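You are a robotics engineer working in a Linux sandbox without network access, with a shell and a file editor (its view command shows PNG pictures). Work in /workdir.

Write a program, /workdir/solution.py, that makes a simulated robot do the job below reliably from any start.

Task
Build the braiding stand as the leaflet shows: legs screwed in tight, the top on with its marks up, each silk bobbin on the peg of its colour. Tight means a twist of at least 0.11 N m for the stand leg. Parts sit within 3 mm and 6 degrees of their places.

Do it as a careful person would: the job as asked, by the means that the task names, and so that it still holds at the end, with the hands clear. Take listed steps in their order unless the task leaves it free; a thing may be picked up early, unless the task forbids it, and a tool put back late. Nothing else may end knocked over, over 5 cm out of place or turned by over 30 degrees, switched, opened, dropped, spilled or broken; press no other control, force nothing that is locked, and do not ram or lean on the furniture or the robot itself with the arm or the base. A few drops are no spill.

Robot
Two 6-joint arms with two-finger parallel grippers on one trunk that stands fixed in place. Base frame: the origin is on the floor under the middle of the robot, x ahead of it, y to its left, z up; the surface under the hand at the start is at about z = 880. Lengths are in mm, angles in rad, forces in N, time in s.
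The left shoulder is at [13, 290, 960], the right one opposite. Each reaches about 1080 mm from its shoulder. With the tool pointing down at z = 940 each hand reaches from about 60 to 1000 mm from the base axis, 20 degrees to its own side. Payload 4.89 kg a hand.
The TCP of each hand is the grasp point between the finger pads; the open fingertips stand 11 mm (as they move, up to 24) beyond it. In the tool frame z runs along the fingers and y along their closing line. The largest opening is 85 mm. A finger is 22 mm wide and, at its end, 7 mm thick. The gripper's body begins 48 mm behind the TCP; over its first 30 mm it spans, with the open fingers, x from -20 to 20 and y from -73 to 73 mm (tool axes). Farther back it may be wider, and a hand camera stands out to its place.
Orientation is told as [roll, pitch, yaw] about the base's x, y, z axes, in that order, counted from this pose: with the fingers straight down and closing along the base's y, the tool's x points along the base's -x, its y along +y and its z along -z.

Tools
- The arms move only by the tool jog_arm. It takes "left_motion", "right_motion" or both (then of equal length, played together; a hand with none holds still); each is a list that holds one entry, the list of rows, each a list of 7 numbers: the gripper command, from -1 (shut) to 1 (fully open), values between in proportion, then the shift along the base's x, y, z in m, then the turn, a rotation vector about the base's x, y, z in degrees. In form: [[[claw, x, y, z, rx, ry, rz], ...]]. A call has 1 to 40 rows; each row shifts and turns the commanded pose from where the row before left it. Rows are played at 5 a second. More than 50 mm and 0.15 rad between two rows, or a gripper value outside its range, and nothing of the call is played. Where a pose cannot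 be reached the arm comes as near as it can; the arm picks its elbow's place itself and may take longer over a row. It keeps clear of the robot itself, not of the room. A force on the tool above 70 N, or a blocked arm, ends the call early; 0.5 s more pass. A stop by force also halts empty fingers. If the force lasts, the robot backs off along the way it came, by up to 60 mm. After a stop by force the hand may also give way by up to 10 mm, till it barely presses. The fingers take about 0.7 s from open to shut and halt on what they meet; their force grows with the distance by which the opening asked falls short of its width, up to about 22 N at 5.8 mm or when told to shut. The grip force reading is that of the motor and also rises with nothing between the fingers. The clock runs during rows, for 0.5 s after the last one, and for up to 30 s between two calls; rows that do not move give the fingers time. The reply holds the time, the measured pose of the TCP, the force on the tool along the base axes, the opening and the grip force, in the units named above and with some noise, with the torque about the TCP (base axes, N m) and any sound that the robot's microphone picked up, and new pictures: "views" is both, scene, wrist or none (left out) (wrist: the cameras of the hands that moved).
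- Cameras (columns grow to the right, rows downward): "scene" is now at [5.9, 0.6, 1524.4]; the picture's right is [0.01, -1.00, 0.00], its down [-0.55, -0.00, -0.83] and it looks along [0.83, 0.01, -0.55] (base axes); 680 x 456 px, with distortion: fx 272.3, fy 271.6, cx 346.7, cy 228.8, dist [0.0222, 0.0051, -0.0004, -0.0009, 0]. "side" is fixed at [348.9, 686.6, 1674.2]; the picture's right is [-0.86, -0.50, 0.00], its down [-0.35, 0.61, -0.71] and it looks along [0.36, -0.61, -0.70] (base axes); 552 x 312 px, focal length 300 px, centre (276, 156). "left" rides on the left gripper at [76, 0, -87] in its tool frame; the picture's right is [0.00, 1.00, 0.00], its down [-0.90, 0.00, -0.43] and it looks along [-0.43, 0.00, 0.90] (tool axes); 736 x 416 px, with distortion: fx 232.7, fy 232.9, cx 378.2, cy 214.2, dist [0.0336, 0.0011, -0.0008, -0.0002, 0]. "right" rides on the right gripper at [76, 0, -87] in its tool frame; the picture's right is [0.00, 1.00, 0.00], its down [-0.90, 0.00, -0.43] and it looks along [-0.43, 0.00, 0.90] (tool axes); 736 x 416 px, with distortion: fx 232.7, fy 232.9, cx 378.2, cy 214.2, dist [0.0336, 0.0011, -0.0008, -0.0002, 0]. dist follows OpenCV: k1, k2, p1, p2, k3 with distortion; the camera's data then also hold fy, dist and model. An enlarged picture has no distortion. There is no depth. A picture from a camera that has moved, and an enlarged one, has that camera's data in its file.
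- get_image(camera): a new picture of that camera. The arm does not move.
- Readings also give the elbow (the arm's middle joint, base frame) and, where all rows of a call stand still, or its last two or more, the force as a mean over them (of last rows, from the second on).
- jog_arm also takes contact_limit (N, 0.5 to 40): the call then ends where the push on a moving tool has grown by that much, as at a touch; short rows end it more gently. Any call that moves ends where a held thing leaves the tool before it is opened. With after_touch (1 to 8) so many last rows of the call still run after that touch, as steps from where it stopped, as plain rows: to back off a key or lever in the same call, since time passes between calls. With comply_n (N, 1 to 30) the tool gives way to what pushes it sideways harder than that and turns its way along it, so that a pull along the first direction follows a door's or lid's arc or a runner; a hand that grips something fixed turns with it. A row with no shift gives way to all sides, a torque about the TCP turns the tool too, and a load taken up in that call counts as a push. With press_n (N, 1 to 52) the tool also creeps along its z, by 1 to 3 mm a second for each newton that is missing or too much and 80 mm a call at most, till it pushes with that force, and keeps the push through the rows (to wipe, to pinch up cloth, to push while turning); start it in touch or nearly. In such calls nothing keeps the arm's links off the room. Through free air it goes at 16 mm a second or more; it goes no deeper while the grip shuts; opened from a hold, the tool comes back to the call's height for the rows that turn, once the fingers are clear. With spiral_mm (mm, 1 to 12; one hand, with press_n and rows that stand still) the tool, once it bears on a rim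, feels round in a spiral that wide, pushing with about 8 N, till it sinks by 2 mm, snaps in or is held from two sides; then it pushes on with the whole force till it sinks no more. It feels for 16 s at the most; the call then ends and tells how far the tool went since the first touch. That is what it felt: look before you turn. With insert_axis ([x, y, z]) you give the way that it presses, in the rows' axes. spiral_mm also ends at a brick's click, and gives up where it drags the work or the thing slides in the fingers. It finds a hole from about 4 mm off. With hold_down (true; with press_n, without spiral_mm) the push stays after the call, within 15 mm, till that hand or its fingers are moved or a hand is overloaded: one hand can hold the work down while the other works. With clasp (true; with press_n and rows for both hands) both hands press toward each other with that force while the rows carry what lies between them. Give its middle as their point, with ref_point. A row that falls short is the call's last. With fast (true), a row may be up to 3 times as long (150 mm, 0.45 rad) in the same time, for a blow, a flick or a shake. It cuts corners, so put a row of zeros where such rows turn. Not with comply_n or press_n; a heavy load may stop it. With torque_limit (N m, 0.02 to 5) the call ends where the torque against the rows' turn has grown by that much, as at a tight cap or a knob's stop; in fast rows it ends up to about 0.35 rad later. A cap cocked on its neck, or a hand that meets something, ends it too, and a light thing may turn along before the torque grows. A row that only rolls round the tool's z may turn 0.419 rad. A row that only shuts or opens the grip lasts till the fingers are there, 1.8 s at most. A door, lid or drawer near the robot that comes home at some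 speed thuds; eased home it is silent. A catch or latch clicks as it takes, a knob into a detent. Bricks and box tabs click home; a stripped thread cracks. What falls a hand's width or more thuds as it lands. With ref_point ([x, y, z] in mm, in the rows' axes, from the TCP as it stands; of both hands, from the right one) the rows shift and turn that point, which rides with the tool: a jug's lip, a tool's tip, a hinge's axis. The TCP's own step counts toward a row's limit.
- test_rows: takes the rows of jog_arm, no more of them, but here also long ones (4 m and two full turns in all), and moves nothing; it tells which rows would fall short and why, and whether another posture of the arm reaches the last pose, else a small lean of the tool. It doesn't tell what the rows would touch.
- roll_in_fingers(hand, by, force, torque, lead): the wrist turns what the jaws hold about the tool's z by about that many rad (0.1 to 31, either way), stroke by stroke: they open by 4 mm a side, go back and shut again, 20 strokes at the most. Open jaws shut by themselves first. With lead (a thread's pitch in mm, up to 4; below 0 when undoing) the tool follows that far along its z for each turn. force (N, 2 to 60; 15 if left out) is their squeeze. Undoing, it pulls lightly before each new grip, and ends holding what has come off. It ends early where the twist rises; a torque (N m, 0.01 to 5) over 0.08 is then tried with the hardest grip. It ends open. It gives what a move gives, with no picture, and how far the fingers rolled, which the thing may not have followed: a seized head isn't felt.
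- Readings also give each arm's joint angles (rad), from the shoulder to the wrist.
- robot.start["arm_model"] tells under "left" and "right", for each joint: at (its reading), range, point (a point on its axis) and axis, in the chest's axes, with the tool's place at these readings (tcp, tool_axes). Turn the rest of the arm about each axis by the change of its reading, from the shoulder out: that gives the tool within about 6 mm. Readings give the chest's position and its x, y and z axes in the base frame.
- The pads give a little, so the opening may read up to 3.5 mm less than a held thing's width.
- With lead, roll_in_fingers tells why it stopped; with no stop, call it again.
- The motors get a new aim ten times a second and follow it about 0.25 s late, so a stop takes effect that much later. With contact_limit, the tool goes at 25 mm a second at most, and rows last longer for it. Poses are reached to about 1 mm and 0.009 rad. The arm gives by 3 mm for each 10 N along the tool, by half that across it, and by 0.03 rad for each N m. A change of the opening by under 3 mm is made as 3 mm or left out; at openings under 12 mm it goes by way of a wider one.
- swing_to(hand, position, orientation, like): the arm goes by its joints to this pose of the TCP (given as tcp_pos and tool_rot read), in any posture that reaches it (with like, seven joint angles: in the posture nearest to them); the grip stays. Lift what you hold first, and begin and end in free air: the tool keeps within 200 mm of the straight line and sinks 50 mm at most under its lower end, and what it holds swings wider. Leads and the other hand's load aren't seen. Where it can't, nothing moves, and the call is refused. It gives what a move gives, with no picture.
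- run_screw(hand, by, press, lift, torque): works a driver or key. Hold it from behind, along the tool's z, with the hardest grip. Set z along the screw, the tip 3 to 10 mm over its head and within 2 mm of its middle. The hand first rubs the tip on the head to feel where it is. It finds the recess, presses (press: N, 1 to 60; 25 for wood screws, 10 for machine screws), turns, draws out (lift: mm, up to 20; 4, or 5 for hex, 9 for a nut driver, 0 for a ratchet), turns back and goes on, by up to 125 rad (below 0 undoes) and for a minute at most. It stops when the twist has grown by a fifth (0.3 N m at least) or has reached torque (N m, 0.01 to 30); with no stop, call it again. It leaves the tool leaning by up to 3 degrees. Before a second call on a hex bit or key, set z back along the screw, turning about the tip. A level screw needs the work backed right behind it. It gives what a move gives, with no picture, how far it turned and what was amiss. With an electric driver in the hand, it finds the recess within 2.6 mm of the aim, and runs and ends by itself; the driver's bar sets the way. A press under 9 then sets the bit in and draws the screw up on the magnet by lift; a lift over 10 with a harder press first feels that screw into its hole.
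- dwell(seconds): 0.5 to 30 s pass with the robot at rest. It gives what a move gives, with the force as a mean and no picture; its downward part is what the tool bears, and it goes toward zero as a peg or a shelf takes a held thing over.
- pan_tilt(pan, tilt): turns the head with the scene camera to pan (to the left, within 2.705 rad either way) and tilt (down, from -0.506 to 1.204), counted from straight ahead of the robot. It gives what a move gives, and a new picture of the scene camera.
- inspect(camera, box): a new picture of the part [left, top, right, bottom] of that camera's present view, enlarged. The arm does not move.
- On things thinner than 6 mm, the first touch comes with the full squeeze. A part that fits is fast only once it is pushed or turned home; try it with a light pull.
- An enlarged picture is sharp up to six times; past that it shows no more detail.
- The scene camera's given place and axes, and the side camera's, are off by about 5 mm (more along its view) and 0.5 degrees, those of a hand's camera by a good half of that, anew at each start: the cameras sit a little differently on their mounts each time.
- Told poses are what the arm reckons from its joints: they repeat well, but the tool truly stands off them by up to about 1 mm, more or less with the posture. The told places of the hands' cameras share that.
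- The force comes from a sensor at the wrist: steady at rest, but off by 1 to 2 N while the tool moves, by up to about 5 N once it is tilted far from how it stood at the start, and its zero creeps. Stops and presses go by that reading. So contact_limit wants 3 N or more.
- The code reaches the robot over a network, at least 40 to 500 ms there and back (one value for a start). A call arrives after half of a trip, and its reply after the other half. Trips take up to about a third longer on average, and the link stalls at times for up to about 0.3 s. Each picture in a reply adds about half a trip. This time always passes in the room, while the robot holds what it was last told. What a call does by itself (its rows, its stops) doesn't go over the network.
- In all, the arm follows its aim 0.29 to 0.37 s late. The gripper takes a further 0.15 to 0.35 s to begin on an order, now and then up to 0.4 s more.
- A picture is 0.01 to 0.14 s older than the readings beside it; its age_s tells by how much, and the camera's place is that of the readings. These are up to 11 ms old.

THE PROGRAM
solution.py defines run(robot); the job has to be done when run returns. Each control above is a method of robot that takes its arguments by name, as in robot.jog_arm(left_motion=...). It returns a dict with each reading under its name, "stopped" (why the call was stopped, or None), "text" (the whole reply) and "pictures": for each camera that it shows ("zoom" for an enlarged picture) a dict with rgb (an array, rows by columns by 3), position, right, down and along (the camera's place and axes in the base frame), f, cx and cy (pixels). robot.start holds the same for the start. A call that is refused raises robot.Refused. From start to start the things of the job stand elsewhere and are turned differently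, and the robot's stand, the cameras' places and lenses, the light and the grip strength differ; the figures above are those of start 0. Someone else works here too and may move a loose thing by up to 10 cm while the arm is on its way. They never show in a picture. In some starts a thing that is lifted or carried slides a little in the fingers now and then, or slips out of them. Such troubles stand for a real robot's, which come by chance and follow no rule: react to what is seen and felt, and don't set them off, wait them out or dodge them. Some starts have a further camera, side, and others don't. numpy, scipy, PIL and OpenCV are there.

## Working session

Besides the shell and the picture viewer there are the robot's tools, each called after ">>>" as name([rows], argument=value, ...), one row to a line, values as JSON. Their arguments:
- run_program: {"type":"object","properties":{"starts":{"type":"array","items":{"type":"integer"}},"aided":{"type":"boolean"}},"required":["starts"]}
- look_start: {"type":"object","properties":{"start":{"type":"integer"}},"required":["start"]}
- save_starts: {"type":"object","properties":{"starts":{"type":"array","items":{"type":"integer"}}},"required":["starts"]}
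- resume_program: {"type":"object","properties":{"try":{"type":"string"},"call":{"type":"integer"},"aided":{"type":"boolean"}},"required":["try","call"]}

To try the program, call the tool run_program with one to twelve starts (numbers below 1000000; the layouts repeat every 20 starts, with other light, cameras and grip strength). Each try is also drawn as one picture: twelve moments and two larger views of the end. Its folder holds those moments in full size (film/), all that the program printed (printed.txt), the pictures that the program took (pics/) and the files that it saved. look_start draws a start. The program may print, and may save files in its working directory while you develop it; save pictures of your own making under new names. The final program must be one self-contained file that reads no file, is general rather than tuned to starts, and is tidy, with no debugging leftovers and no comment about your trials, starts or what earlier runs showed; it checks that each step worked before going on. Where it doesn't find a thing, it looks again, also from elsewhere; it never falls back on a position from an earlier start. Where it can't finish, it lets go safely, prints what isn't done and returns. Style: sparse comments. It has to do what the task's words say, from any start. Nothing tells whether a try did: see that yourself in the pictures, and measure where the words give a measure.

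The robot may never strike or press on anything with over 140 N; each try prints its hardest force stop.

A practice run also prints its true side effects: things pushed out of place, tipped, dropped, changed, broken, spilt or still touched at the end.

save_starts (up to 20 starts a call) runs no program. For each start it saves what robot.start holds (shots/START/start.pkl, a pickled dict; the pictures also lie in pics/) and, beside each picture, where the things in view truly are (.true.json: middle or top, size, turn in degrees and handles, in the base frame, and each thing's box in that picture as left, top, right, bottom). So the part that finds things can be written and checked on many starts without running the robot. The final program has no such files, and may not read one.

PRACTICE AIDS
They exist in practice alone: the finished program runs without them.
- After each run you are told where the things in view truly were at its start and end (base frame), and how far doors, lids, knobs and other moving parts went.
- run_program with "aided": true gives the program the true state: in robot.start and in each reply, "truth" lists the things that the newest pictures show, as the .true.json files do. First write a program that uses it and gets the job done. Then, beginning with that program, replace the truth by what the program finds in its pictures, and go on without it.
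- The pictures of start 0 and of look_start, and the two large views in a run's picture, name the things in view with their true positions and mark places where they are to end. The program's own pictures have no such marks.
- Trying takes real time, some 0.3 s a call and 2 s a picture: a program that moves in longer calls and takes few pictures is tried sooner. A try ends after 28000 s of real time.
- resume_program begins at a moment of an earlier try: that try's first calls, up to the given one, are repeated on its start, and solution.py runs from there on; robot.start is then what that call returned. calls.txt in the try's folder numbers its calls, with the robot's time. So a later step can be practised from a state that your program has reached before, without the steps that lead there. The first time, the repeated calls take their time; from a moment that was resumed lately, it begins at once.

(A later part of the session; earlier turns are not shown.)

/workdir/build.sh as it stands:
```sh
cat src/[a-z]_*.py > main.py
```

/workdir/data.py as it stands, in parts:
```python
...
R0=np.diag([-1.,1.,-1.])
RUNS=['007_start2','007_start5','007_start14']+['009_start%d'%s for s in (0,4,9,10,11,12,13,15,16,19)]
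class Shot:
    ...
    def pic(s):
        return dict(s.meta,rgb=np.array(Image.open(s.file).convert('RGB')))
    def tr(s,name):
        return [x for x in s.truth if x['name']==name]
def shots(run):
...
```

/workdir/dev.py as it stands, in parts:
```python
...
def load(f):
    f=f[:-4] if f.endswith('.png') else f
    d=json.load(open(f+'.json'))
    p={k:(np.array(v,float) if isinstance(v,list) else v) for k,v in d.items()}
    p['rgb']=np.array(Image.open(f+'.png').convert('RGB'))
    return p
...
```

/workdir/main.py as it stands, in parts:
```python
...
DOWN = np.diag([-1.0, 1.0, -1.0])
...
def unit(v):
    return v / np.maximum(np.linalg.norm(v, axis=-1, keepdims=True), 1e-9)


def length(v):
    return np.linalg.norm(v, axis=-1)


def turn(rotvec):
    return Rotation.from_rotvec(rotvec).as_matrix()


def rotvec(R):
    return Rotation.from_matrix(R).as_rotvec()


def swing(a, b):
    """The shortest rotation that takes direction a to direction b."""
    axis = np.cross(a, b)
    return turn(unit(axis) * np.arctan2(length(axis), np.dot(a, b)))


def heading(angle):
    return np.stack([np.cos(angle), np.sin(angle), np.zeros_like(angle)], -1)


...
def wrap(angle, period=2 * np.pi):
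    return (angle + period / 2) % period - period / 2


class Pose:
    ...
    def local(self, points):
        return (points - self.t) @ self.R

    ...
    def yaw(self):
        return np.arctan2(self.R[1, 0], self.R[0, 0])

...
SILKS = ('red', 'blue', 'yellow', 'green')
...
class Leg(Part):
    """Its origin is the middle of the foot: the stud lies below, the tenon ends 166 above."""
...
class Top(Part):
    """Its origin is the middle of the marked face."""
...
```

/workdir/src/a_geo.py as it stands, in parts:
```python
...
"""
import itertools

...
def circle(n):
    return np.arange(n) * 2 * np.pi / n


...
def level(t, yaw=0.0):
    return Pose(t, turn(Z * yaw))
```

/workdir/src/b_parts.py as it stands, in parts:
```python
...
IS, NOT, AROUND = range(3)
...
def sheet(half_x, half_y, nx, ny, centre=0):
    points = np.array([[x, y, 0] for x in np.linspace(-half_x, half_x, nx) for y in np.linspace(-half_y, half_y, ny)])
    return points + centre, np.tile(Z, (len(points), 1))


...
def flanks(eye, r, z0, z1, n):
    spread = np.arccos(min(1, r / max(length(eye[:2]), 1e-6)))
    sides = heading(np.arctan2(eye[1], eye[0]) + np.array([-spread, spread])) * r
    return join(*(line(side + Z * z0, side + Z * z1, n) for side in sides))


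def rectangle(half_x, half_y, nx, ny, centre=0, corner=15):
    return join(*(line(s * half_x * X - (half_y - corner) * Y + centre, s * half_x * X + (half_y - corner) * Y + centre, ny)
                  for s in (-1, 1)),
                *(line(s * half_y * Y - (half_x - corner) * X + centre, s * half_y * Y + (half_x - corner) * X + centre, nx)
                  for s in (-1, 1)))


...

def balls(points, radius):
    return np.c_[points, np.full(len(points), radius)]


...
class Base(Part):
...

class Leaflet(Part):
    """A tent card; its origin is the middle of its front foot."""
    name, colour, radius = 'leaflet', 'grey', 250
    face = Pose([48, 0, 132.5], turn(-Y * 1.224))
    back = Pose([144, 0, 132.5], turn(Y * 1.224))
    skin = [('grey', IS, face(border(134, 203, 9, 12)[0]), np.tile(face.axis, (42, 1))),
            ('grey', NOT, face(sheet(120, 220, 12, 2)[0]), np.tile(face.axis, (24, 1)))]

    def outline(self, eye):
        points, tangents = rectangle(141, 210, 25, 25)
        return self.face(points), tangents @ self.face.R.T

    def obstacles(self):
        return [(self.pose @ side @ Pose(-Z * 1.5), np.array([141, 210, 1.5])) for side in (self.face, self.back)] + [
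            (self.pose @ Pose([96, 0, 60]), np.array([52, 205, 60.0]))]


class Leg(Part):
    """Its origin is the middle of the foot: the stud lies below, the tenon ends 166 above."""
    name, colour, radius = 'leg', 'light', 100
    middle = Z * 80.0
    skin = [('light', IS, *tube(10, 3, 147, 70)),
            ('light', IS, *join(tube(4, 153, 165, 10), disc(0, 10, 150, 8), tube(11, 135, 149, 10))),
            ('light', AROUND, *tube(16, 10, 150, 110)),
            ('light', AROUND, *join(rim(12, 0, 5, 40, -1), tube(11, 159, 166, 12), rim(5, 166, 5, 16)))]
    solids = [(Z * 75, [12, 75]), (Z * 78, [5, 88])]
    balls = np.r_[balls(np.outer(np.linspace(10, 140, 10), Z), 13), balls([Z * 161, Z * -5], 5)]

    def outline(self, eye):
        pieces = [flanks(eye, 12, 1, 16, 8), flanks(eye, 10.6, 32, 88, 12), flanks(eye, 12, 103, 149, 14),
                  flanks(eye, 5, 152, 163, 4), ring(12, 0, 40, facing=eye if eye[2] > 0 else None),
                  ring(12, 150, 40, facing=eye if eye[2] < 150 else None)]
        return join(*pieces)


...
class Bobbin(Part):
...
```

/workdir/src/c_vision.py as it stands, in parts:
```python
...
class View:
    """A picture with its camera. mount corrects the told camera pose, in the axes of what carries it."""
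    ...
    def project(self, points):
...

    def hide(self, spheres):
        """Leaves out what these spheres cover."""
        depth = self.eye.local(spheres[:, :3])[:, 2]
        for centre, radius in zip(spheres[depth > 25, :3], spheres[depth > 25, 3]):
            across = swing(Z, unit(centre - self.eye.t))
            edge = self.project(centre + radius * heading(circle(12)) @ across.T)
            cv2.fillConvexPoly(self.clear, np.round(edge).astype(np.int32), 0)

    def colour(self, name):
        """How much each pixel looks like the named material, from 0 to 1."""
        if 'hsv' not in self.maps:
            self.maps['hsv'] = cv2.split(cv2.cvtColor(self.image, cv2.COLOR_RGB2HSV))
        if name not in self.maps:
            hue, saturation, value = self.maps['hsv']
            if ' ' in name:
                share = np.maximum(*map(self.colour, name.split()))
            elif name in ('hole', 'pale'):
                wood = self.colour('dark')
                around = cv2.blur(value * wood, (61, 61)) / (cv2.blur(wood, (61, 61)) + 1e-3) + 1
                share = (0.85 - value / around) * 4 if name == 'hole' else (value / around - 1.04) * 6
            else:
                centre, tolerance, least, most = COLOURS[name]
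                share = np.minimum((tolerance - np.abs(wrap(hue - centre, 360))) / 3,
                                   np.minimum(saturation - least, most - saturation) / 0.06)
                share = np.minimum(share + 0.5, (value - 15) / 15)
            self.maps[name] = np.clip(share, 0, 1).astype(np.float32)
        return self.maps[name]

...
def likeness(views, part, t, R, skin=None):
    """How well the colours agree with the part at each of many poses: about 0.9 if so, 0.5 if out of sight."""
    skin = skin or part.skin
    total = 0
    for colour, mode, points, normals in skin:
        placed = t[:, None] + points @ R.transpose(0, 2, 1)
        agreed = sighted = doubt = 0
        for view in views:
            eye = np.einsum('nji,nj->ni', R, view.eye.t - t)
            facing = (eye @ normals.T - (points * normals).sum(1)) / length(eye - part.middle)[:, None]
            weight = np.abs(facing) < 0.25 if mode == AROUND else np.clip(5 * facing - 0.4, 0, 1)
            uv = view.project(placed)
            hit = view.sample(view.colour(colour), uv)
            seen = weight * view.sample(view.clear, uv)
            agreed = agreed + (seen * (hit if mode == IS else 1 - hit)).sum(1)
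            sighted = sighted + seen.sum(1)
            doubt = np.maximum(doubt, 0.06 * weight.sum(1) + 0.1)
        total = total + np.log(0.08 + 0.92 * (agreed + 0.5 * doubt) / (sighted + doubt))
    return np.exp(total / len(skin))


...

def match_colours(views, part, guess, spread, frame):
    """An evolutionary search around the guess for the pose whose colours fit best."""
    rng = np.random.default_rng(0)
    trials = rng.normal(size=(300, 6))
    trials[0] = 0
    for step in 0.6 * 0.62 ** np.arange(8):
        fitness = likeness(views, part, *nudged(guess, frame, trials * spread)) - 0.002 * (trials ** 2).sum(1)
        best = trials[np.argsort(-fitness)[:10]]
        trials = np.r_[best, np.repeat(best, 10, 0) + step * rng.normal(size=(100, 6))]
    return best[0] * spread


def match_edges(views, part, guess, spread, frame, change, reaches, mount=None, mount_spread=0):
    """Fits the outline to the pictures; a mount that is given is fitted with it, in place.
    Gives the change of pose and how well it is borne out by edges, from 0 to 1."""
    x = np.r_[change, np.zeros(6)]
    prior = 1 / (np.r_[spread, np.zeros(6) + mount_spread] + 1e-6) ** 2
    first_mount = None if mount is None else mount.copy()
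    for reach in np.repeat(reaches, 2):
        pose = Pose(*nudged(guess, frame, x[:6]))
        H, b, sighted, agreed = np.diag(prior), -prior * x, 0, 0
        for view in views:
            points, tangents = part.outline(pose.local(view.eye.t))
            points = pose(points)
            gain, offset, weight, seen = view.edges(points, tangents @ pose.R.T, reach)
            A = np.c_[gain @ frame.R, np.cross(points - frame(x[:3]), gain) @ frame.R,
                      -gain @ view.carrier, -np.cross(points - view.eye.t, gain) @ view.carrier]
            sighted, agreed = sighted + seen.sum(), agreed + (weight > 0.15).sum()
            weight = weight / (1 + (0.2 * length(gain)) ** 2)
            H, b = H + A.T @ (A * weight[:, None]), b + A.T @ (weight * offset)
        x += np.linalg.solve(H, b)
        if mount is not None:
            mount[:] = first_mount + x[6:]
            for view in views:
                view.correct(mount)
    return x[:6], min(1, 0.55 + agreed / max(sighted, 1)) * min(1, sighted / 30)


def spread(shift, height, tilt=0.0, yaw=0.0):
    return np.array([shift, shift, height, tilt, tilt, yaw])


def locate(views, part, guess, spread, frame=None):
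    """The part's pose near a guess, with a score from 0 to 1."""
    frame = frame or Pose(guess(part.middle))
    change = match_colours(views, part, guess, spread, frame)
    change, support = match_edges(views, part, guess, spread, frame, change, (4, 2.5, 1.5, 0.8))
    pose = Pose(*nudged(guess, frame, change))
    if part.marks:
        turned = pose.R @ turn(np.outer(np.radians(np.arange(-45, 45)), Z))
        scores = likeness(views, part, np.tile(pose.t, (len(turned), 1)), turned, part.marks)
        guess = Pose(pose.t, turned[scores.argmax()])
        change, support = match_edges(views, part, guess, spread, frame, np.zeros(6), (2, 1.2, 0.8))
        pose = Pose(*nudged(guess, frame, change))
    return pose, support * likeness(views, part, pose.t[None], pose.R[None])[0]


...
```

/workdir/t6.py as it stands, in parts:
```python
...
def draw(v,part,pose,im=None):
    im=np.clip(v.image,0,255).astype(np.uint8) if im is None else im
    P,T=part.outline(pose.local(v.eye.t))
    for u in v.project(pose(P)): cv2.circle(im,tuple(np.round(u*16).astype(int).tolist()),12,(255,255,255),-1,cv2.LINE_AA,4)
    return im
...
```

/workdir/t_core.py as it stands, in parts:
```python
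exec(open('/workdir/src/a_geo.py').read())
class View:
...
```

```bash
cd /workdir && python3 - <<'E'
import pickle,numpy as np
for s in range(0,20,2):
    st=pickle.load(open(f'shots/{s}/start.pkl','rb'))
    print(s,st['chest position'],st['chest axes'],st['arm_model']['left']['point'][0],st['arm_model']['right']['point'][0],st['head pan, tilt'],st['left_tcp_pos'],st['right_tcp_pos'],list(st['pictures']))
from data import *
sh=shots('009_start16')
for i,s in enumerate(sh): print(i,s.cam[0]+('z' if s.zoom else ''),None if s.tcp is None else s.tcp.round().astype(int).tolist(),end='; ')
print([s.pic['rgb'].shape for s in sh[:8]])
E
```

```text
0 [-0.0, 0.2, 960.1] [[1.0, 0.0, 0.0], [0.0, 1.0, 0.0], [0.0, 0.0, 1.0]] [60.0, 420.0, 0.0] [60.0, -420.0, 0.0] [0.005, 0.583] [455.1, 133.7, 1225.0] [502.4, -248.3, 1182.9] ['scene', 'right', 'left', 'side']
2 [0.0, 0.1, 960.1] [[1.0, 0.0, 0.0], [0.0, 1.0, 0.0], [0.0, 0.0, 1.0]] [60.0, 420.0, 0.0] [60.0, -420.0, 0.0] [0.192, 0.698] [549.4, 289.3, 1146.4] [447.4, -156.6, 1208.4] ['scene', 'right', 'left', 'side']
4 [-0.0, 0.1, 960.1] [[1.0, 0.0, 0.0], [0.0, 1.0, 0.0], [0.0, 0.0, 1.0]] [60.0, 420.0, 0.0] [60.0, -420.0, 0.0] [0.059, 0.684] [534.4, 169.7, 1158.4] [475.4, -296.8, 1209.4] ['scene', 'right', 'left', 'side']
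6 [-0.1, 0.1, 960.0] [[1.0, 0.0, 0.0], [0.0, 1.0, 0.0], [0.0, 0.0, 1.0]] [60.0, 420.0, 0.0] [60.0, -420.0, 0.0] [0.201, 0.665] [432.8, 194.8, 1245.3] [455.9, -130.6, 1193.1] ['scene', 'right', 'left', 'side']
8 [0.1, -0.0, 959.9] [[1.0, 0.0, 0.0], [0.0, 1.0, 0.0], [0.0, 0.0, 1.0]] [60.0, 420.0, 0.0] [60.0, -420.0, 0.0] [0.009, 0.693] [499.4, 254.2, 1188.4] [387.1, -615.0, 1189.5] ['scene', 'right', 'left', 'side']
10 [0.1, -0.0, 960.0] [[1.0, 0.0, 0.0], [0.0, 1.0, 0.0], [0.0, 0.0, 1.0]] [60.0, 420.0, 0.0] [60.0, -420.0, 0.0] [0.031, 0.675] [435.1, 189.0, 1234.4] [508.0, -236.6, 1225.1] ['scene', 'right', 'left', 'side']
12 [-0.1, -0.1, 959.9] [[1.0, 0.0, 0.0], [0.0, 1.0, 0.0], [0.0, 0.0, 1.0]] [60.0, 420.0, 0.0] [60.0, -420.0, 0.0] [0.065, 0.724] [456.6, 126.8, 1225.9] [476.7, -294.5, 1169.8] ['scene', 'right', 'left', 'side']
14 [-0.0, -0.1, 960.0] [[1.0, 0.0, 0.0], [0.0, 1.0, 0.0], [0.0, 0.0, 1.0]] [60.0, 420.0, 0.0] [60.0, -420.0, 0.0] [0.072, 0.705] [437.0, 181.9, 1253.6] [503.5, -245.7, 1231.5] ['scene', 'right', 'left', 'side']
16 [0.0, 0.1, 960.1] [[1.0, 0.0, 0.0], [0.0, 1.0, 0.0], [0.0, 0.0, 1.0]] [60.0, 420.0, 0.0] [60.0, -420.0, 0.0] [0.136, 0.703] [498.9, 255.8, 1164.7] [513.5, -225.0, 1169.5] ['scene', 'right', 'left', 'side']
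18 [0.1, -0.1, 959.8] [[1.0, 0.0, 0.0], [0.0, 1.0, 0.0], [0.0, 0.0, 1.0]] [60.0, 420.0, 0.0] [60.0, -420.0, 0.0] [-0.042, 0.581] [464.8, 96.7, 1176.1] [461.2, -317.4, 1218.8] ['scene', 'right', 'left', 'side']
0 s None; 1 sz None; 2 sz None; 3 sz None; 4 l [589, 65, 1089]; 5 lz [589, 65, 1089]; 6 l [586, -26, 1028]; 7 lz [586, -26, 1028]; 8 l [634, 83, 1057]; 9 lz [634, 83, 1057]; 10 l [746, 394, 1040]; 11 lz [746, 394, 1040]; 12 l [708, 441, 945]; 13 lz [708, 441, 945]; 14 l [708, 441, 915]; 15 l [708, 441, 916]; 16 l [708, 443, 955]; 17 lz [708, 443, 955]; 18 l [678, 443, 1094]; 19 lz [678, 443, 1094]; 20 l [879, 187, 1065]; 21 lz [879, 187, 1065]; 22 l [822, 173, 1012]; 23 lz [822, 173, 1012]; 24 l [863, 191, 1013]; 25 lz [863, 191, 1013]; 26 r [588, 64, 1088]; 27 rz [588, 64, 1088]; 28 r [585, 155, 1028]; 29 rz [585, 155, 1028]; 30 r [633, 47, 1057]; 31 rz [633, 47, 1057]; 32 r [607, -123, 978]; 33 rz [607, -123, 978]; 34 r [612, -123, 923]; 35 rz [612, -123, 923]; 36 r [612, -123, 988]; 37 rz [612, -123, 988]; 38 r [565, -37, 989]; 39 rz [565, -37, 989]; 40 r [566, -37, 978]; 41 rz [566, -37, 978]; 42 r [566, -37, 947]; 43 r [566, -38, 1003]; 44 rz [566, -38, 1003]; 45 r [770, -126, 1111]; 46 rz [770, -126, 1111]; 47 r [770, -126, 1045]; 48 r [770, -126, 1101]; 49 rz [770, -126, 1101]; 50 r [663, -85, 1203]; 51 rz [663, -85, 1203]; 52 sz None; 53 sz None; [(456, 680, 3), (455, 680, 3), (455, 680, 3), (455, 680, 3), (416, 736, 3), (416, 736, 3), (416, 736, 3), (416, 736, 3)]
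```

```bash
cd /workdir && cat > src/d_arm.py <<'E'


# ---------------------------------------------------------------- arms and paths

TWIST = 2.95


def hand_balls(opening):
    """Spheres that cover the gripper and its camera, in the tool frame."""
    half = opening / 2
    tip = np.sqrt(57.5 ** 2 - (half - 5.7) ** 2) - 33
    finger = np.array([(x, half + 3.7, tip - back, 4) for x in (-7.5, 0, 7.5) for back in (3, 12, 22, 33)]
                      + [(0, half + 7.5, tip - back, 7.5) for back in (14, 25, 35)]
                      + [(x, half + y, tip - back, 12) for x in (-8, 8) for y, back in ((8, 47), (20, 50))]
                      + [(5, 47, -76, 17), (-5, 47, -76, 17), (0, 22, -75, 21)])
    body = [(0, 0, -105, 42), (0, 0, -140, 46), (0, 0, -175, 48), (0, 0, -210, 50),
            (78, 0, -97, 23), (52, 0, -115, 20), (-40, 0, -95, 25), (-40, 0, -115, 25)]
    return np.r_[finger, finger * [1, -1, 1, 1], body]


def carried(spheres, t, R):
    """The spheres at each of many poses."""
    centres = t[:, None] + spheres[:, :3] @ R.transpose(0, 2, 1)
    return np.concatenate([centres, np.broadcast_to(spheres[:, 3:], centres.shape[:2] + (1,))], -1)


def placed(spheres, pose):
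    return np.c_[pose(spheres[:, :3]), spheres[:, 3]]


def gaps(spheres, obstacles, far=50):
    """The clearance, up to far, between each set of spheres and each obstacle."""
    result = np.full((len(spheres), len(obstacles)), float(far))
    low = (spheres[..., :3] - spheres[..., 3:]).min(0)
    high = (spheres[..., :3] + spheres[..., 3:]).max(0)
    for k, (pose, half) in enumerate(obstacles):
        extent = np.abs(pose.R) @ half[[0, -2, -1]] + far
        near = spheres[:, ((low < pose.t + extent) & (high > pose.t - extent)).all(1)]
        if near.size:
            p = np.abs(pose.local(near[..., :3]))
            d = (p if len(half) == 3 else np.stack([length(p[..., :2]), p[..., 2]], -1)) - half
            distance = length(np.maximum(d, 0)) + np.minimum(d.max(-1), 0) - near[..., 3]
            result[:, k] = np.minimum(distance.min(1), far)
    return result


def unpack(states):
    """Tool poses from states: position, lean about x and y, and yaw."""
    return states[:, :3], turn(states[:, 3:] * [1, 1, 0]) @ turn(states[:, 3:] * Z) @ DOWN


def sweep(states):
    """Roughly how far the hand's parts travel between these states."""
    steps = np.diff(states, axis=0)
    return np.maximum(length(steps[:, :3]), 130 * length(steps[:, 3:]))


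def resample(states, spans):
    """States spread evenly, at most one unit apart, along a line whose pieces have these spans."""
    marks = np.r_[0, np.cumsum(spans + 1e-9)]
    stops = np.linspace(0, marks[-1], int(np.ceil(marks[-1])) + 1)
    return np.stack([np.interp(stops, marks, column) for column in states.T], 1)


class Arm:
    def __init__(self, root):
        self.root = np.array(root, float)
        self.side = np.sign(root[1])

    def solve(self, t, R):
        """For tool poses: the reach to spare, the wrist's twist, the arm's bearing and spheres for its links."""
        wrist = t - 242 * R[..., 2]
        out = wrist - self.root
        bearing = np.arctan2(out[:, 1], out[:, 0]) + self.side * np.arcsin(127 / np.maximum(length(out[:, :2]), 127))
        across = heading(bearing + np.pi / 2)
        back = unit(np.cross(across, R[..., 2]))
        twist = np.arctan2((np.cross(R[..., 0], back) * R[..., 2]).sum(1), (R[..., 0] * back).sum(1))
        knuckle = wrist + 100 * back
        forearm = knuckle + self.side * 127 * across
        links = np.stack([wrist, knuckle, (knuckle + forearm) / 2, forearm], 1)
        spheres = np.concatenate([links, np.full((len(t), 4, 1), 62)], -1)
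        return 817 - length(forearm - self.root), twist, bearing, spheres

    def twist(self, pose):
        return self.solve(pose.t[None], pose.R[None])[1][0]

    def state(self, pose):
        lean = swing(-Z, pose.axis)
        _, twist, bearing, _ = self.solve(pose.t[None], pose.R[None])
        about = twist[0] + bearing[0]
        return np.r_[pose.t, rotvec(lean)[:2], about + wrap(Pose(0, lean.T @ pose.R @ DOWN).yaw - about)]

    def strain(self, t, R, spheres, obstacles, clutter, rise):
        """What it costs to come straight down to these tool poses from rise above; infinite where it can't be done."""
        cost = np.zeros(len(t))
        for lift in np.linspace(0, rise, 5):
            fit = np.flatnonzero(np.isfinite(cost) & (R[:, 2, 2] < -0.5))
            spare, twist, _, links = self.solve(t[fit] + Z * lift, R[fit])
            able = (spare > 5) & (np.abs(twist) < TWIST)
            fit, worst = fit[able], np.full(len(t), np.inf)
            if len(fit):
                body = np.concatenate([carried(spheres, t[fit] + Z * lift, R[fit]), links[able]], 1)
                gap = gaps(body, obstacles, 16)
                here = (((16 - gap) / 6) ** 2).sum(1) + (16 - gaps(body, clutter, 16)).sum(1) / 40
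                worst[fit] = np.where(gap.min(1) > 0.8, here + np.clip(3 - spare[able] / 15, 0, 3), np.inf)
            cost = np.maximum(cost, worst)
        return cost

    def route(self, start, goal, spheres, obstacles, loaded):
        """Tool poses, one for each row, that lead round the obstacles; None if no way is found."""
        def clearance(states):
            t, R = unpack(states)
            spare, twist, _, links = self.solve(t, R)
            able = spare.min() > 2 and np.abs(twist).max() < 3.03 and np.abs(np.diff(twist)).max() < 1
            return able, gaps(np.concatenate([carried(spheres, t, R), links], 1), obstacles)

        a, b = self.state(start), self.state(goal)
        ends = clearance(np.array([a, b]))[1]
        rng = np.random.default_rng(0)
        ways = [np.array([a, b])]
        for rise, count in ((0, 60), (25, 60), (50, 50), (85, 40), (130, 30), (190, 30), (260, 30)):
            a2, b2 = a.copy(), b.copy()
            a2[2] = b2[2] = max(a[2], b[2]) + rise
            ways += [np.array(way) for way in ([a, a2, b2, b], [a, a2, b], [a, b2, b])]
            for _ in range(count):
                via = a2 + (b2 - a2) * np.repeat(rng.random(2), 3) + np.r_[rng.normal(size=2) * 110, 0, 0, 0, 0]
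                ways.append(np.array([a, a2, via, b2, b]))
        ways.sort(key=lambda way: sweep(way).sum() + 2 * loaded * way[:, 2].max())
        for margin in (24, 10):
            needed = np.minimum(margin, ends.min(0) - 1)
            for way in ways:
                rough = resample(way, sweep(way) / 45)
                if len(rough) > 2 and (clearance(rough)[1] < needed).any():
                    continue
                states = resample(way, sweep(way) / 7)
                able, gap = clearance(states)
                if able and (gap >= needed).all():
                    stride = np.minimum(8 + 0.8 * np.maximum(gap.min(1), 0), 32 if loaded else 45)
                    spans = np.maximum(sweep(states) / stride[1:], length(np.diff(states[:, 3:], axis=0)) / 0.125)
                    return [Pose(t, R) for t, R in zip(*unpack(resample(states, spans)[1:]))]
        return None
E
python3 - <<'E'
import re
s=open('/workdir/src/b_parts.py').read()
a=s.index('class Leaflet');b=s.index('class Leg')
s=s[:a]+'''class Leaflet(Part):
    """A card on an easel; its origin is the middle of its front foot."""
    name, colour, radius = 'leaflet', 'grey', 250
    face = Pose([76.5, 0, 132.5], turn(-Y * np.pi / 3))
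    skin = [(colour, mode, *moved(face, *patch)) for colour, mode, patch in [
        ('grey', IS, sheet(140, 3, 14, 2, Y * 203)), ('grey', IS, sheet(140, 3, 14, 2, Y * -203)),
        ('grey', IS, sheet(2, 195, 2, 14, X * 147)), ('grey', NOT, sheet(70, 4, 10, 2, [-70, 221, 0])),
        ('grey', NOT, sheet(70, 4, 10, 2, [-70, -221, 0]))]]

    def outline(self, eye):
        return moved(self.face, *rectangle(153, 210, 25, 25))

    def obstacles(self):
        return [(self.pose @ self.face @ Pose(Z * -60), np.array([153, 210, 60.0]))]


'''+s[b:]
s=s.replace('''def balls(points, radius):''','''def moved(pose, points, directions):
    return pose(points), directions @ pose.R.T


def balls(points, radius):''')
s=s.replace('''    spread = np.arccos(min(1, r / max(length(eye[:2]), 1e-6)))
    sides = heading(np.arctan2(eye[1], eye[0]) + np.array([-spread, spread])) * r''','''    aside = np.arccos(min(1, r / max(length(eye[:2]), 1e-6)))
    sides = heading(np.arctan2(eye[1], eye[0]) + np.array([-aside, aside])) * r''')
open('/workdir/src/b_parts.py','w').write(s)
E
sh build.sh; cat > t9.py <<'E'
from t6 import *
M=pickle.load(open('mounts.pkl','rb'))
# kinematics check
for run in RUNS[3:6]:
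    log=pickle.load(open('runs/'+run+'/log.pkl','rb'));err=[]
    for e in log:
        r=e['reply']
        if 'left_tcp_pos' not in r: continue
        for n,sg in(('left',1),('right',-1)):
            A=Arm([60,420*sg,960]);R=Rot.from_euler('xyz',r[n+'_tool_rot']).as_matrix()@R0
            sp,tw,be,_=A.solve(np.array([r[n+'_tcp_pos']]),R[None]);q=r[n+'_joint angles']
            d=np.sqrt(425**2+392**2+2*425*392*np.cos(q[3]))
            err.append([817-sp[0]-d,tw[0]-sg*q[6],be[0]+sg*q[0]])
    print(np.abs(err).max(0))
run='009_start16';sh=shots(run);ims=[]
for i in (14,15,34,36,45,48):
    s=sh[i];v=View(s.pic,M[run,s.cam][0],s.R);v.hide(placed(hand_balls(s.width),Pose(s.tcp,s.R)))
    im=s.pic['rgb'].copy();c,_=cv2.findContours((v.clear<.5).astype(np.uint8),cv2.RETR_LIST,cv2.CHAIN_APPROX_NONE);cv2.drawContours(im,c,-1,(255,0,255),1);ims.append(im)
Image.fromarray(np.vstack([np.hstack(ims[k:k+2]) for k in(0,2,4)])).save('v/a.png')
E
python3 t9.py
```

```text
Traceback (most recent call last):
  File "/workdir/t9.py", line 1, in <module>
    from t6 import *
  File "/workdir/t6.py", line 2, in <module>
    from main import *
  File "/workdir/main.py", line 211, in <module>
    class Leaflet(Part):
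  File "/workdir/main.py", line 215, in Leaflet
    skin = [(colour, mode, *moved(face, *patch)) for colour, mode, patch in [
                                  ^^^^
NameError: name 'face' is not defined
```

View /workdir/v/a.png

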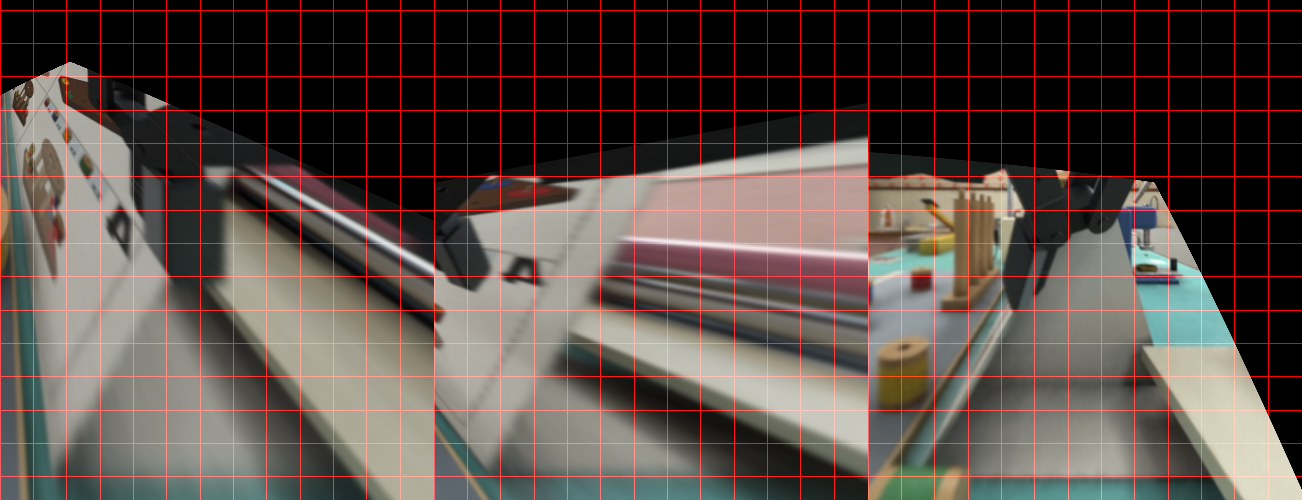

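```bash
cd /workdir && python3 - <<'E'
s=open('/workdir/src/b_parts.py').read()
a=s.index("    skin = [(colour, mode, *moved(face");b=s.index("    def outline(self, eye):\n        return moved(self.face")
s=s[:a]+'''    skin = [('grey', IS, *moved(face, *sheet(140, 3, 14, 2, Y * 203))),
            ('grey', IS, *moved(face, *sheet(140, 3, 14, 2, Y * -203))),
            ('grey', IS, *moved(face, *sheet(2, 195, 2, 14, X * 147))),
            ('grey', NOT, *moved(face, *sheet(70, 4, 10, 2, [-70, 221, 0]))),
            ('grey', NOT, *moved(face, *sheet(70, 4, 10, 2, [-70, -221, 0])))]

'''+s[b:]
open('/workdir/src/b_parts.py','w').write(s)
E
sh build.sh; python3 t9.py
```

```text
[1.93 0.03 0.03]
[1.85 0.03 0.03]
[1.9  0.03 0.03]
```

View /workdir/v/a.png

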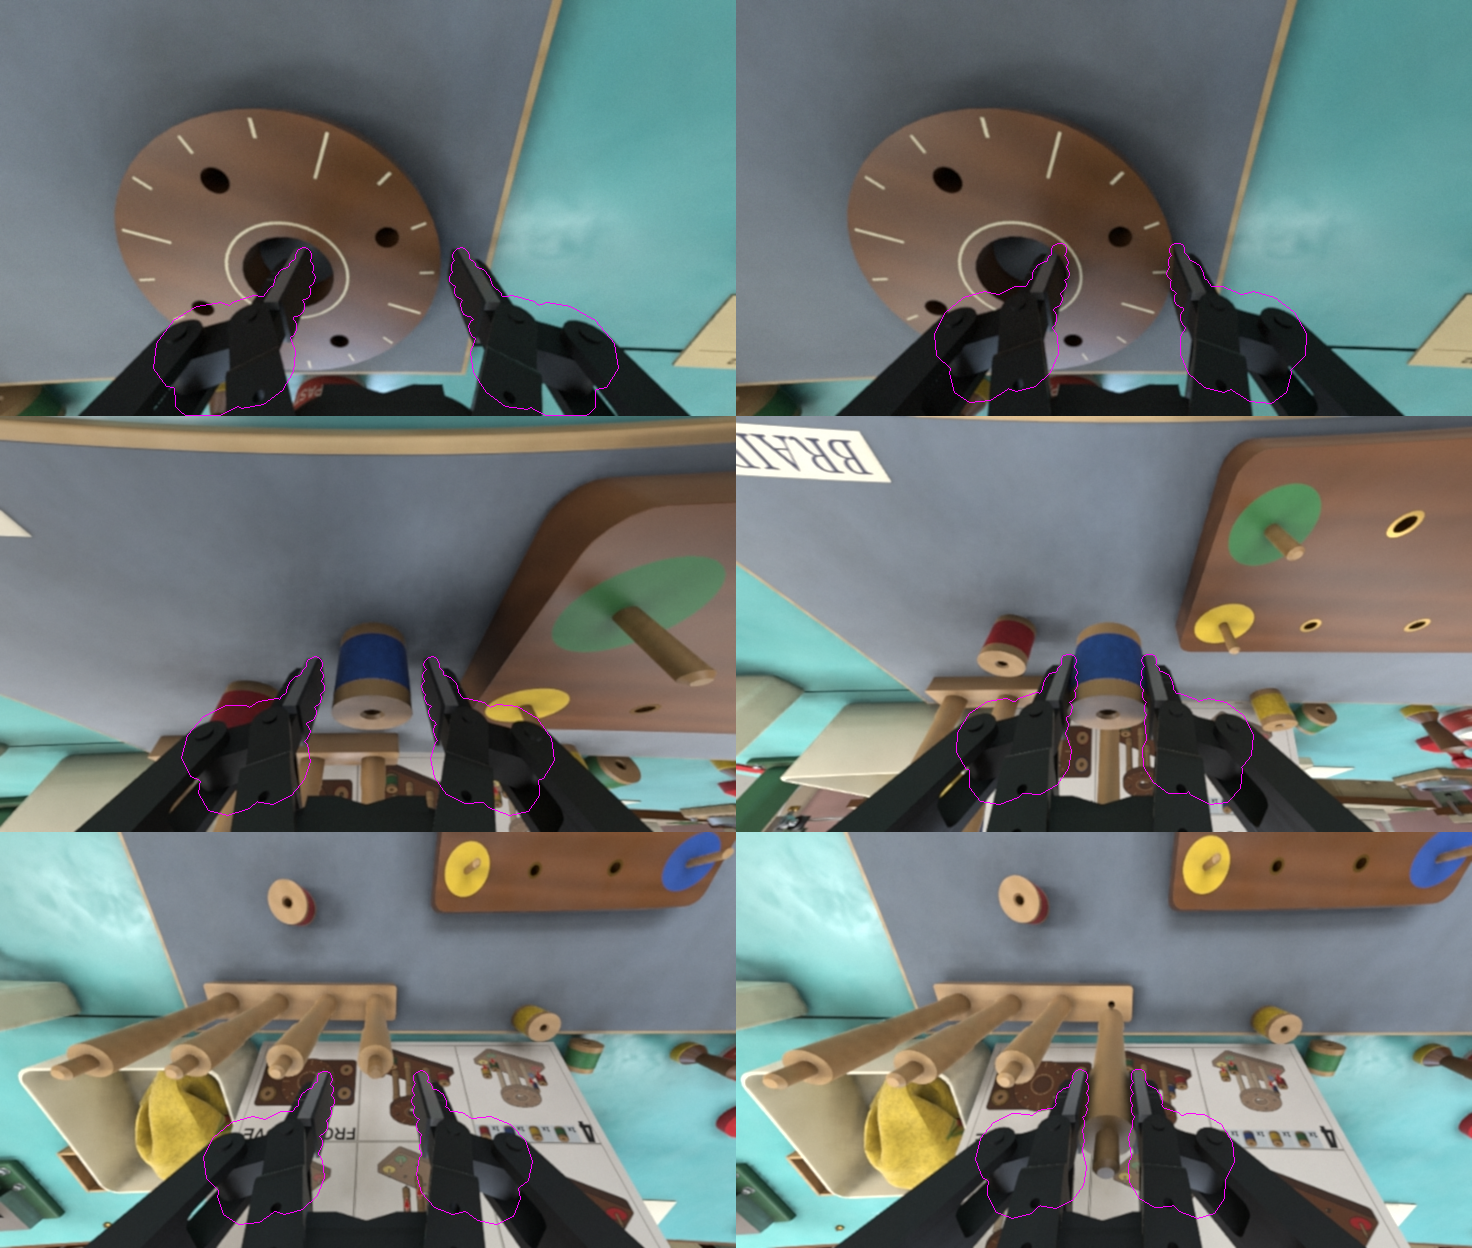

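```bash
cd /workdir && sed -i 's/np.arcsin(127 \/ np.maximum(length(out\[:, :2\]), 127))/np.arcsin(134 \/ np.maximum(length(out[:, :2]), 134))/; s/self.side \* 127 \* across/self.side * 134 * across/' src/d_arm.py && python3 - <<'E'
s=open('/workdir/src/d_arm.py').read()
s=s.replace("+ [(5, 47, -76, 17), (-5, 47, -76, 17), (0, 22, -75, 21)])","+ [(0, half / 2 + 35, tip / 2 - 60, 15), (0, 47, -76, 19), (0, 22, -75, 21)])")
open('/workdir/src/d_arm.py','w').write(s)
s=open('/workdir/src/c_vision.py').read()
a=s.index('    def hide(');b=s.index('    def colour(')
s=s[:a]+'''    def without(self, spheres):
        """This view with all that the spheres cover left out."""
        view = copy.copy(self)
        view.clear = self.clear.copy()
        spheres = spheres[self.eye.local(spheres[:, :3])[:, 2] > spheres[:, 3] + 8]
        rays = unit(spheres[:, :3] - self.eye.t)
        across = unit(np.cross(rays, self.eye.R[:, 0]))
        discs = heading(circle(12)) @ np.stack([across, np.cross(rays, across), rays], 1)
        for edge in self.project(spheres[:, None, :3] + discs * spheres[:, None, 3:]):
            cv2.fillConvexPoly(view.clear, np.round(edge).astype(np.int32), 0)
        return view

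'''+s[b:]
s=s.replace("def match_colours(views, part, guess, spread, frame)","def match_colours(views, part, guess, doubt, frame)").replace("trials * spread)","trials * doubt)").replace("best[0] * spread","best[0] * doubt")
s=s.replace("def match_edges(views, part, guess, spread, frame, change, reaches, mount=None, mount_spread=0)","def match_edges(views, part, guess, doubt, frame, change, reaches, mount=None, mount_doubt=0)").replace("np.r_[spread, np.zeros(6) + mount_spread]","np.r_[doubt, np.zeros(6) + mount_doubt]")
s=s.replace("def locate(views, part, guess, spread, frame=None)","def locate(views, part, guess, doubt, frame=None)").replace("guess, spread, frame","guess, doubt, frame")
s=s.replace("agreed = sighted = doubt = 0","agreed = sighted = unseen = 0").replace("doubt = np.maximum(doubt, 0.06","unseen = np.maximum(unseen, 0.06").replace("(agreed + 0.5 * doubt) / (sighted + doubt)","(agreed + 0.5 * unseen) / (sighted + unseen)")
open('/workdir/src/c_vision.py','w').write(s)
s=open('/workdir/src/a_geo.py').read()
s=s.replace("import itertools","import copy")
open('/workdir/src/a_geo.py','w').write(s)
E
sh build.sh; sed -i 's/v.hide(placed(hand_balls(s.width),Pose(s.tcp,s.R)))/v=v.without(placed(hand_balls(s.width),Pose(s.tcp,s.R)))/' t9.py; python3 t9.py
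cat > t10.py <<'E'
from t6 import *
M=pickle.load(open('mounts.pkl','rb'))
def view(s):
    return View(s.pic,M[s.run,s.cam][0],s.R).without(placed(hand_balls(s.width),Pose(s.tcp,s.R)))
def near(s,name,p): return min(s.tr(name),key=lambda t:length(np.array(t['centre'])-p))
def show(tag,part,views,guess,doubt,frame,truth):
    t0=time.time();p,q=locate(views,part,guess,doubt,frame)
    print(tag,np.round(p(part.middle)-truth,1),'t%.1f q%.2f'%(np.degrees(p.tilt),q),end=' | ')
    return p
rng=np.random.default_rng(1);ims={}
if __name__=='__main__':
  for run in RUNS[3:]:
    sh=shots(run);R=[s for s in sh if s.cam=='right'];L=[s for s in sh if s.cam=='left'];print('\n'+run)
    def N(k): return np.r_[rng.normal(size=2)*k,0]
    # top
    for tag,s in(('top hover',L[9]),('held',L[13]),('held2',L[15])):
        c=np.array(s.tr('round stand top')[0]['centre'] if s.tr('round stand top') else L[8].tr('round stand top')[0]['centre'])
        p=show(tag,Top(),[view(s)],level(c+Z*9+N(3)),spread(4,1.5,.01,.03),None,c);print('%.1f'%wrap(np.degrees(p.yaw)-s.tr('round stand top')[0]['yaw'],90),end=' ')
        ims.setdefault(tag,draw(view(s),Top(),p))
    print()
    for tag,s in(('bob hover',R[7]),('at',R[9]),('held',R[11]),('peg',R[13])):
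        c=np.array(near(s,'silk bobbin',s.tcp)['centre']);v=view(s)
        col=max(SILKS,key=lambda k:likeness([v],Bobbin(k),c[None],np.eye(3)[None]))
        p=show(tag,Bobbin(col),[v],level(c+N(3)),spread(4,2,.03),None,c);ims.setdefault('b'+tag,draw(v,Bobbin(col),p))
    s=R[13];B=M[run,'right'][1];v=view(s).without(placed(Bobbin.balls,p))
    p=show('base',Base(),[v],level(B+N(2)),spread(3,.7,0,.02),None,B);print('%.2f'%np.degrees(p.yaw-M[run,'right'][2]));ims.setdefault('base',draw(v,Base(),p))
    for tag,ss in(('leg hover',R[19:21]),('z',R[20:21]),('held',R[22:24]),('z',R[23:24])):
        s=ss[0];c=np.array(near(s,'stand leg',s.tcp)['centre'])-Z*8+Z*10
        p=show(tag,Leg(),[view(s) for s in ss],level(c-Z*80+N(2)),spread(3,3,.02),None,c);ims.setdefault('l'+tag,draw(view(ss[-1]),Leg(),p))
  I=list(ims.values());I+=[I[0]]*(-len(I)%3)
  Image.fromarray(np.vstack([np.hstack(I[k:k+3]) for k in range(0,len(I),3)])).resize((1656,312*len(I)//3)).save('v/a.png')
E
python3 t10.py
```

```text
[0.68 0.   0.  ]
[0.53 0.   0.  ]
[0.49 0.   0.  ]

009_start0
top hover [0.3 1.2 0.4] t0.0 q0.92 | 0.1 held [-0.2  1.3  0.2] t0.2 q0.88 | -0.1 held2 [-0.1  0.8  0.5] t0.4 q0.92 | 0.2 
bob hover [-1.2  0.5  1.5] t0.1 q0.97 | at [-0.7  0.4  1.1] t0.1 q0.89 | held [-0.7  0.8  0.9] t0.1 q0.93 | peg [-0.9  0.2  0.5] t0.3 q0.88 | base [-0.8 -0.7  0.4] t0.0 q0.72 | 0.16
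leg hover [-0.1  0.2  1. ] t0.1 q0.73 | z [0.1 0.3 0.1] t0.1 q0.74 | held [-1.3  0.4 -5.5] t1.7 q0.69 | z [-1.1  0.4 -6.6] t1.8 q0.65 | 
009_start4
top hover [-6.5 -2.6 -0.8] t0.2 q0.63 | 0.3 held [-0.  -0.  -1.2] t0.4 q0.89 | -0.1 held2 [-0.1 -0.1 -1.6] t0.4 q0.92 | -0.4 
bob hover [-1.2  0.2  2.3] t0.2 q0.92 | at [-1.1  0.5  1.8] t0.2 q0.80 | held [-1.4  0.5  1.7] t0.2 q0.75 | peg [-0.9 -1.1  1.7] t0.3 q0.91 | base [-1.  -0.9  0.4] t0.0 q0.75 | 0.01
leg hover [-0.4  0.2  7.4] t0.8 q0.70 | z [-0.1  0.1  1.5] t0.1 q0.62 | held [ 0.9  0.4 -0.2] t0.5 q0.69 | z [0.1 0.4 1.6] t0.3 q0.56 | 
009_start9
top hover [ 0.6 -1.1 -0.5] t0.1 q0.95 | -0.5 held [ 0.1 -0.7 -0.1] t0.1 q0.90 | -0.5 held2 [ 1.3  0.4 -0.1] t0.9 q0.81 | 0.5 
bob hover [0.1 0.1 0.5] t0.1 q0.89 | at [0.  0.3 0.2] t0.1 q0.76 | held [-0.1  0.3  0.4] t0.0 q0.72 | peg [ 0.8 -0.2 -0.1] t0.3 q0.92 | base [ 0.  -0.   0.4] t0.0 q0.75 | 0.00
leg hover [ 1. -0.  3.] t0.4 q0.67 | z [0.6 0.  0.6] t0.2 q0.67 | held [0.5 0.3 0. ] t0.4 q0.65 | z [ 0.5  0.3 -0. ] t0.4 q0.56 | 
009_start10
top hover [-1.  -0.   0.3] t0.1 q0.94 | 0.0 held [-1.1 -0.   0.9] t0.6 q0.94 | 0.0 held2 [-0.7 -0.2  1. ] t0.5 q0.94 | -0.7 
bob hover [-0.3 -0.3  1.2] t0.1 q0.97 | at [-0.4 -0.3  1.7] t0.1 q0.97 | held [-0.6 -0.2  2.2] t0.2 q0.93 | peg [ 0.1 -0.   0.8] t0.4 q0.84 | base [-0.3  0.2 -0.2] t0.0 q0.72 | 0.06
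leg hover [0.4 0.4 1.5] t0.8 q0.70 | z [ 0.7 -0.5  1.2] t0.5 q0.68 | held [ 0.9 -0.3  7.1] t2.1 q0.68 | z [-0.2 -0.3  0.9] t0.2 q0.58 | 
009_start11
top hover [-0.1 -0.5 -0.1] t0.1 q0.92 | 0.1 held [-0.2 -0.5 -0.4] t0.3 q0.87 | 0.2 held2 [-0.5 -0.8 -0.2] t0.2 q0.78 | -0.5 
bob hover [-0.8 -0.2  1.7] t0.1 q0.97 | at [-0.7  0.1  1.6] t0.1 q0.87 | held [-0.6 -0.4  1.2] t0.3 q0.80 | peg [-0.5 -0.4  0.2] t0.1 q0.85 | base [-0.1 -0.2  0.1] t0.0 q0.75 | -0.00
leg hover [ 1.  -0.1  0.9] t0.8 q0.67 | z [ 1.1 -0.1  0.8] t0.8 q0.67 | held [ 0.1 -0.2  0.9] t0.1 q0.67 | z [ 0.  -0.2  0.8] t0.1 q0.61 | 
009_start12
top hover [ 0.2 -1.6 -1.3] t0.1 q0.93 | -0.3 held [ 0.3 -2.  -1.2] t0.1 q0.95 | -0.3 held2 [ 0.3 -1.7 -1.7] t0.1 q0.95 | -0.3 
bob hover [-0.6 -0.2  0.4] t0.1 q0.97 | at [-0.5 -0.2  0.1] t0.1 q0.94 | held [-0.4 -0.3 -0.2] t0.0 q0.90 | peg [-0.1 -0.8  0.4] t0.3 q0.93 | base [ 0.3 -0.3  0.1] t0.0 q0.76 | -0.06
leg hover [-0.1 -0.1 -0.2] t0.1 q0.66 | z [-0.  -0.1 -0.3] t0.0 q0.66 | held [-0.3 -0.2  4.2] t0.9 q0.77 | z [ 0.5 -0.2  4. ] t1.4 q0.79 | 
009_start13
top hover [-0.8 -0.2 -0.4] t0.0 q0.95 | 0.3 held [-1.2 -0.4  0.1] t0.3 q0.94 | -0.2 held2 [-1.  -0.3 -0.1] t0.4 q0.89 | -0.2 
bob hover [-1.2 -0.3  0.8] t0.1 q0.97 | at [-1.4 -0.3  0.6] t0.1 q0.92 | held [-1.4 -0.6  0.4] t0.6 q0.90 | peg [-1.2 -0.8  0.4] t0.5 q0.90 | base [ 0.4 -0.4 -0. ] t0.0 q0.75 | -0.00
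leg hover [-0.3 -0.4  0.8] t0.4 q0.65 | z [-0.5 -0.3  0.1] t0.1 q0.66 | held [-0.5 -0.5  0.3] t0.3 q0.66 | z [-0.4 -0.5  0.3] t0.3 q0.57 | 
009_start15
top hover [0.  0.4 0. ] t0.1 q0.94 | 0.1 held [ 0.3  0.5 -0.2] t0.1 q0.93 | 0.3 held2 [-0.4  0.  -0.3] t0.1 q0.92 | 0.3 
bob hover [-0.4 -0.1  0.1] t0.0 q0.92 | at [-0.8  0.   0.1] t0.1 q0.80 | held [-0.4 -0.4  0.5] t0.0 q0.83 | peg [-0.  -0.4 -0.3] t0.3 q0.87 | base [ 0.1 -0.3 -0.1] t0.0 q0.77 | 0.00
leg hover [ 0.7 -0.1 -1. ] t0.2 q0.67 | z [ 0.5 -0.1 -1.1] t0.0 q0.67 | held [-0.2 -0.1 -0.1] t0.1 q0.66 | z [-0.2 -0.1 -0.1] t0.1 q0.58 | 
009_start16
top hover [-1.4 -0.3 -0.6] t0.1 q0.89 | -0.2 held [-1.1 -0.2 -0.4] t0.1 q0.88 | -0.3 held2 [-0.8  0.2 -0.4] t0.4 q0.94 | -0.1 
bob hover [-1.7 -0.3 -0. ] t0.1 q0.97 | at [-1.2 -0.  -0.3] t0.1 q0.80 | held [-1.5  0.1  0.3] t0.2 q0.73 | peg [-1.2 -0.8 -0.2] t0.3 q0.88 | base [-0.  -0.9  0.2] t0.0 q0.76 | 0.12
leg hover [-0.4 -0.2 -1.5] t0.2 q0.69 | z [ 0.1 -0.2 -1.1] t0.4 q0.69 | held [-0.2 -0.6 -2.9] t0.2 q0.63 | z [-0.8 -0.4 -7.4] t1.3 q0.60 | 
009_start19
top hover [-0.5 -1.4 -0.7] t0.1 q0.92 | -0.9 held [-6.  -3.7 -2.3] t0.5 q0.61 | -7.7 held2 [-0.7 -1.3 -0.4] t0.5 q0.90 | -0.5 
bob hover [-0.5 -0.3  1.1] t0.1 q0.96 | at [-0.3 -0.3  0.6] t0.1 q0.79 | held [-0.4 -0.4  0.2] t0.1 q0.76 | peg [-0.3 -1.6  0.8] t0.2 q0.92 | base [ 0.8 -0.2 -0.6] t0.0 q0.76 | -0.02
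leg hover [ 4.7 -1.4 -0.3] t1.2 q0.45 | z [ 4.6 -1.5 -1.7] t2.0 q0.44 | held [ 3.6 -1.1 10.1] t4.7 q0.71 | z [ 0.2 -0.4 -0.3] t0.4 q0.58 | 
```

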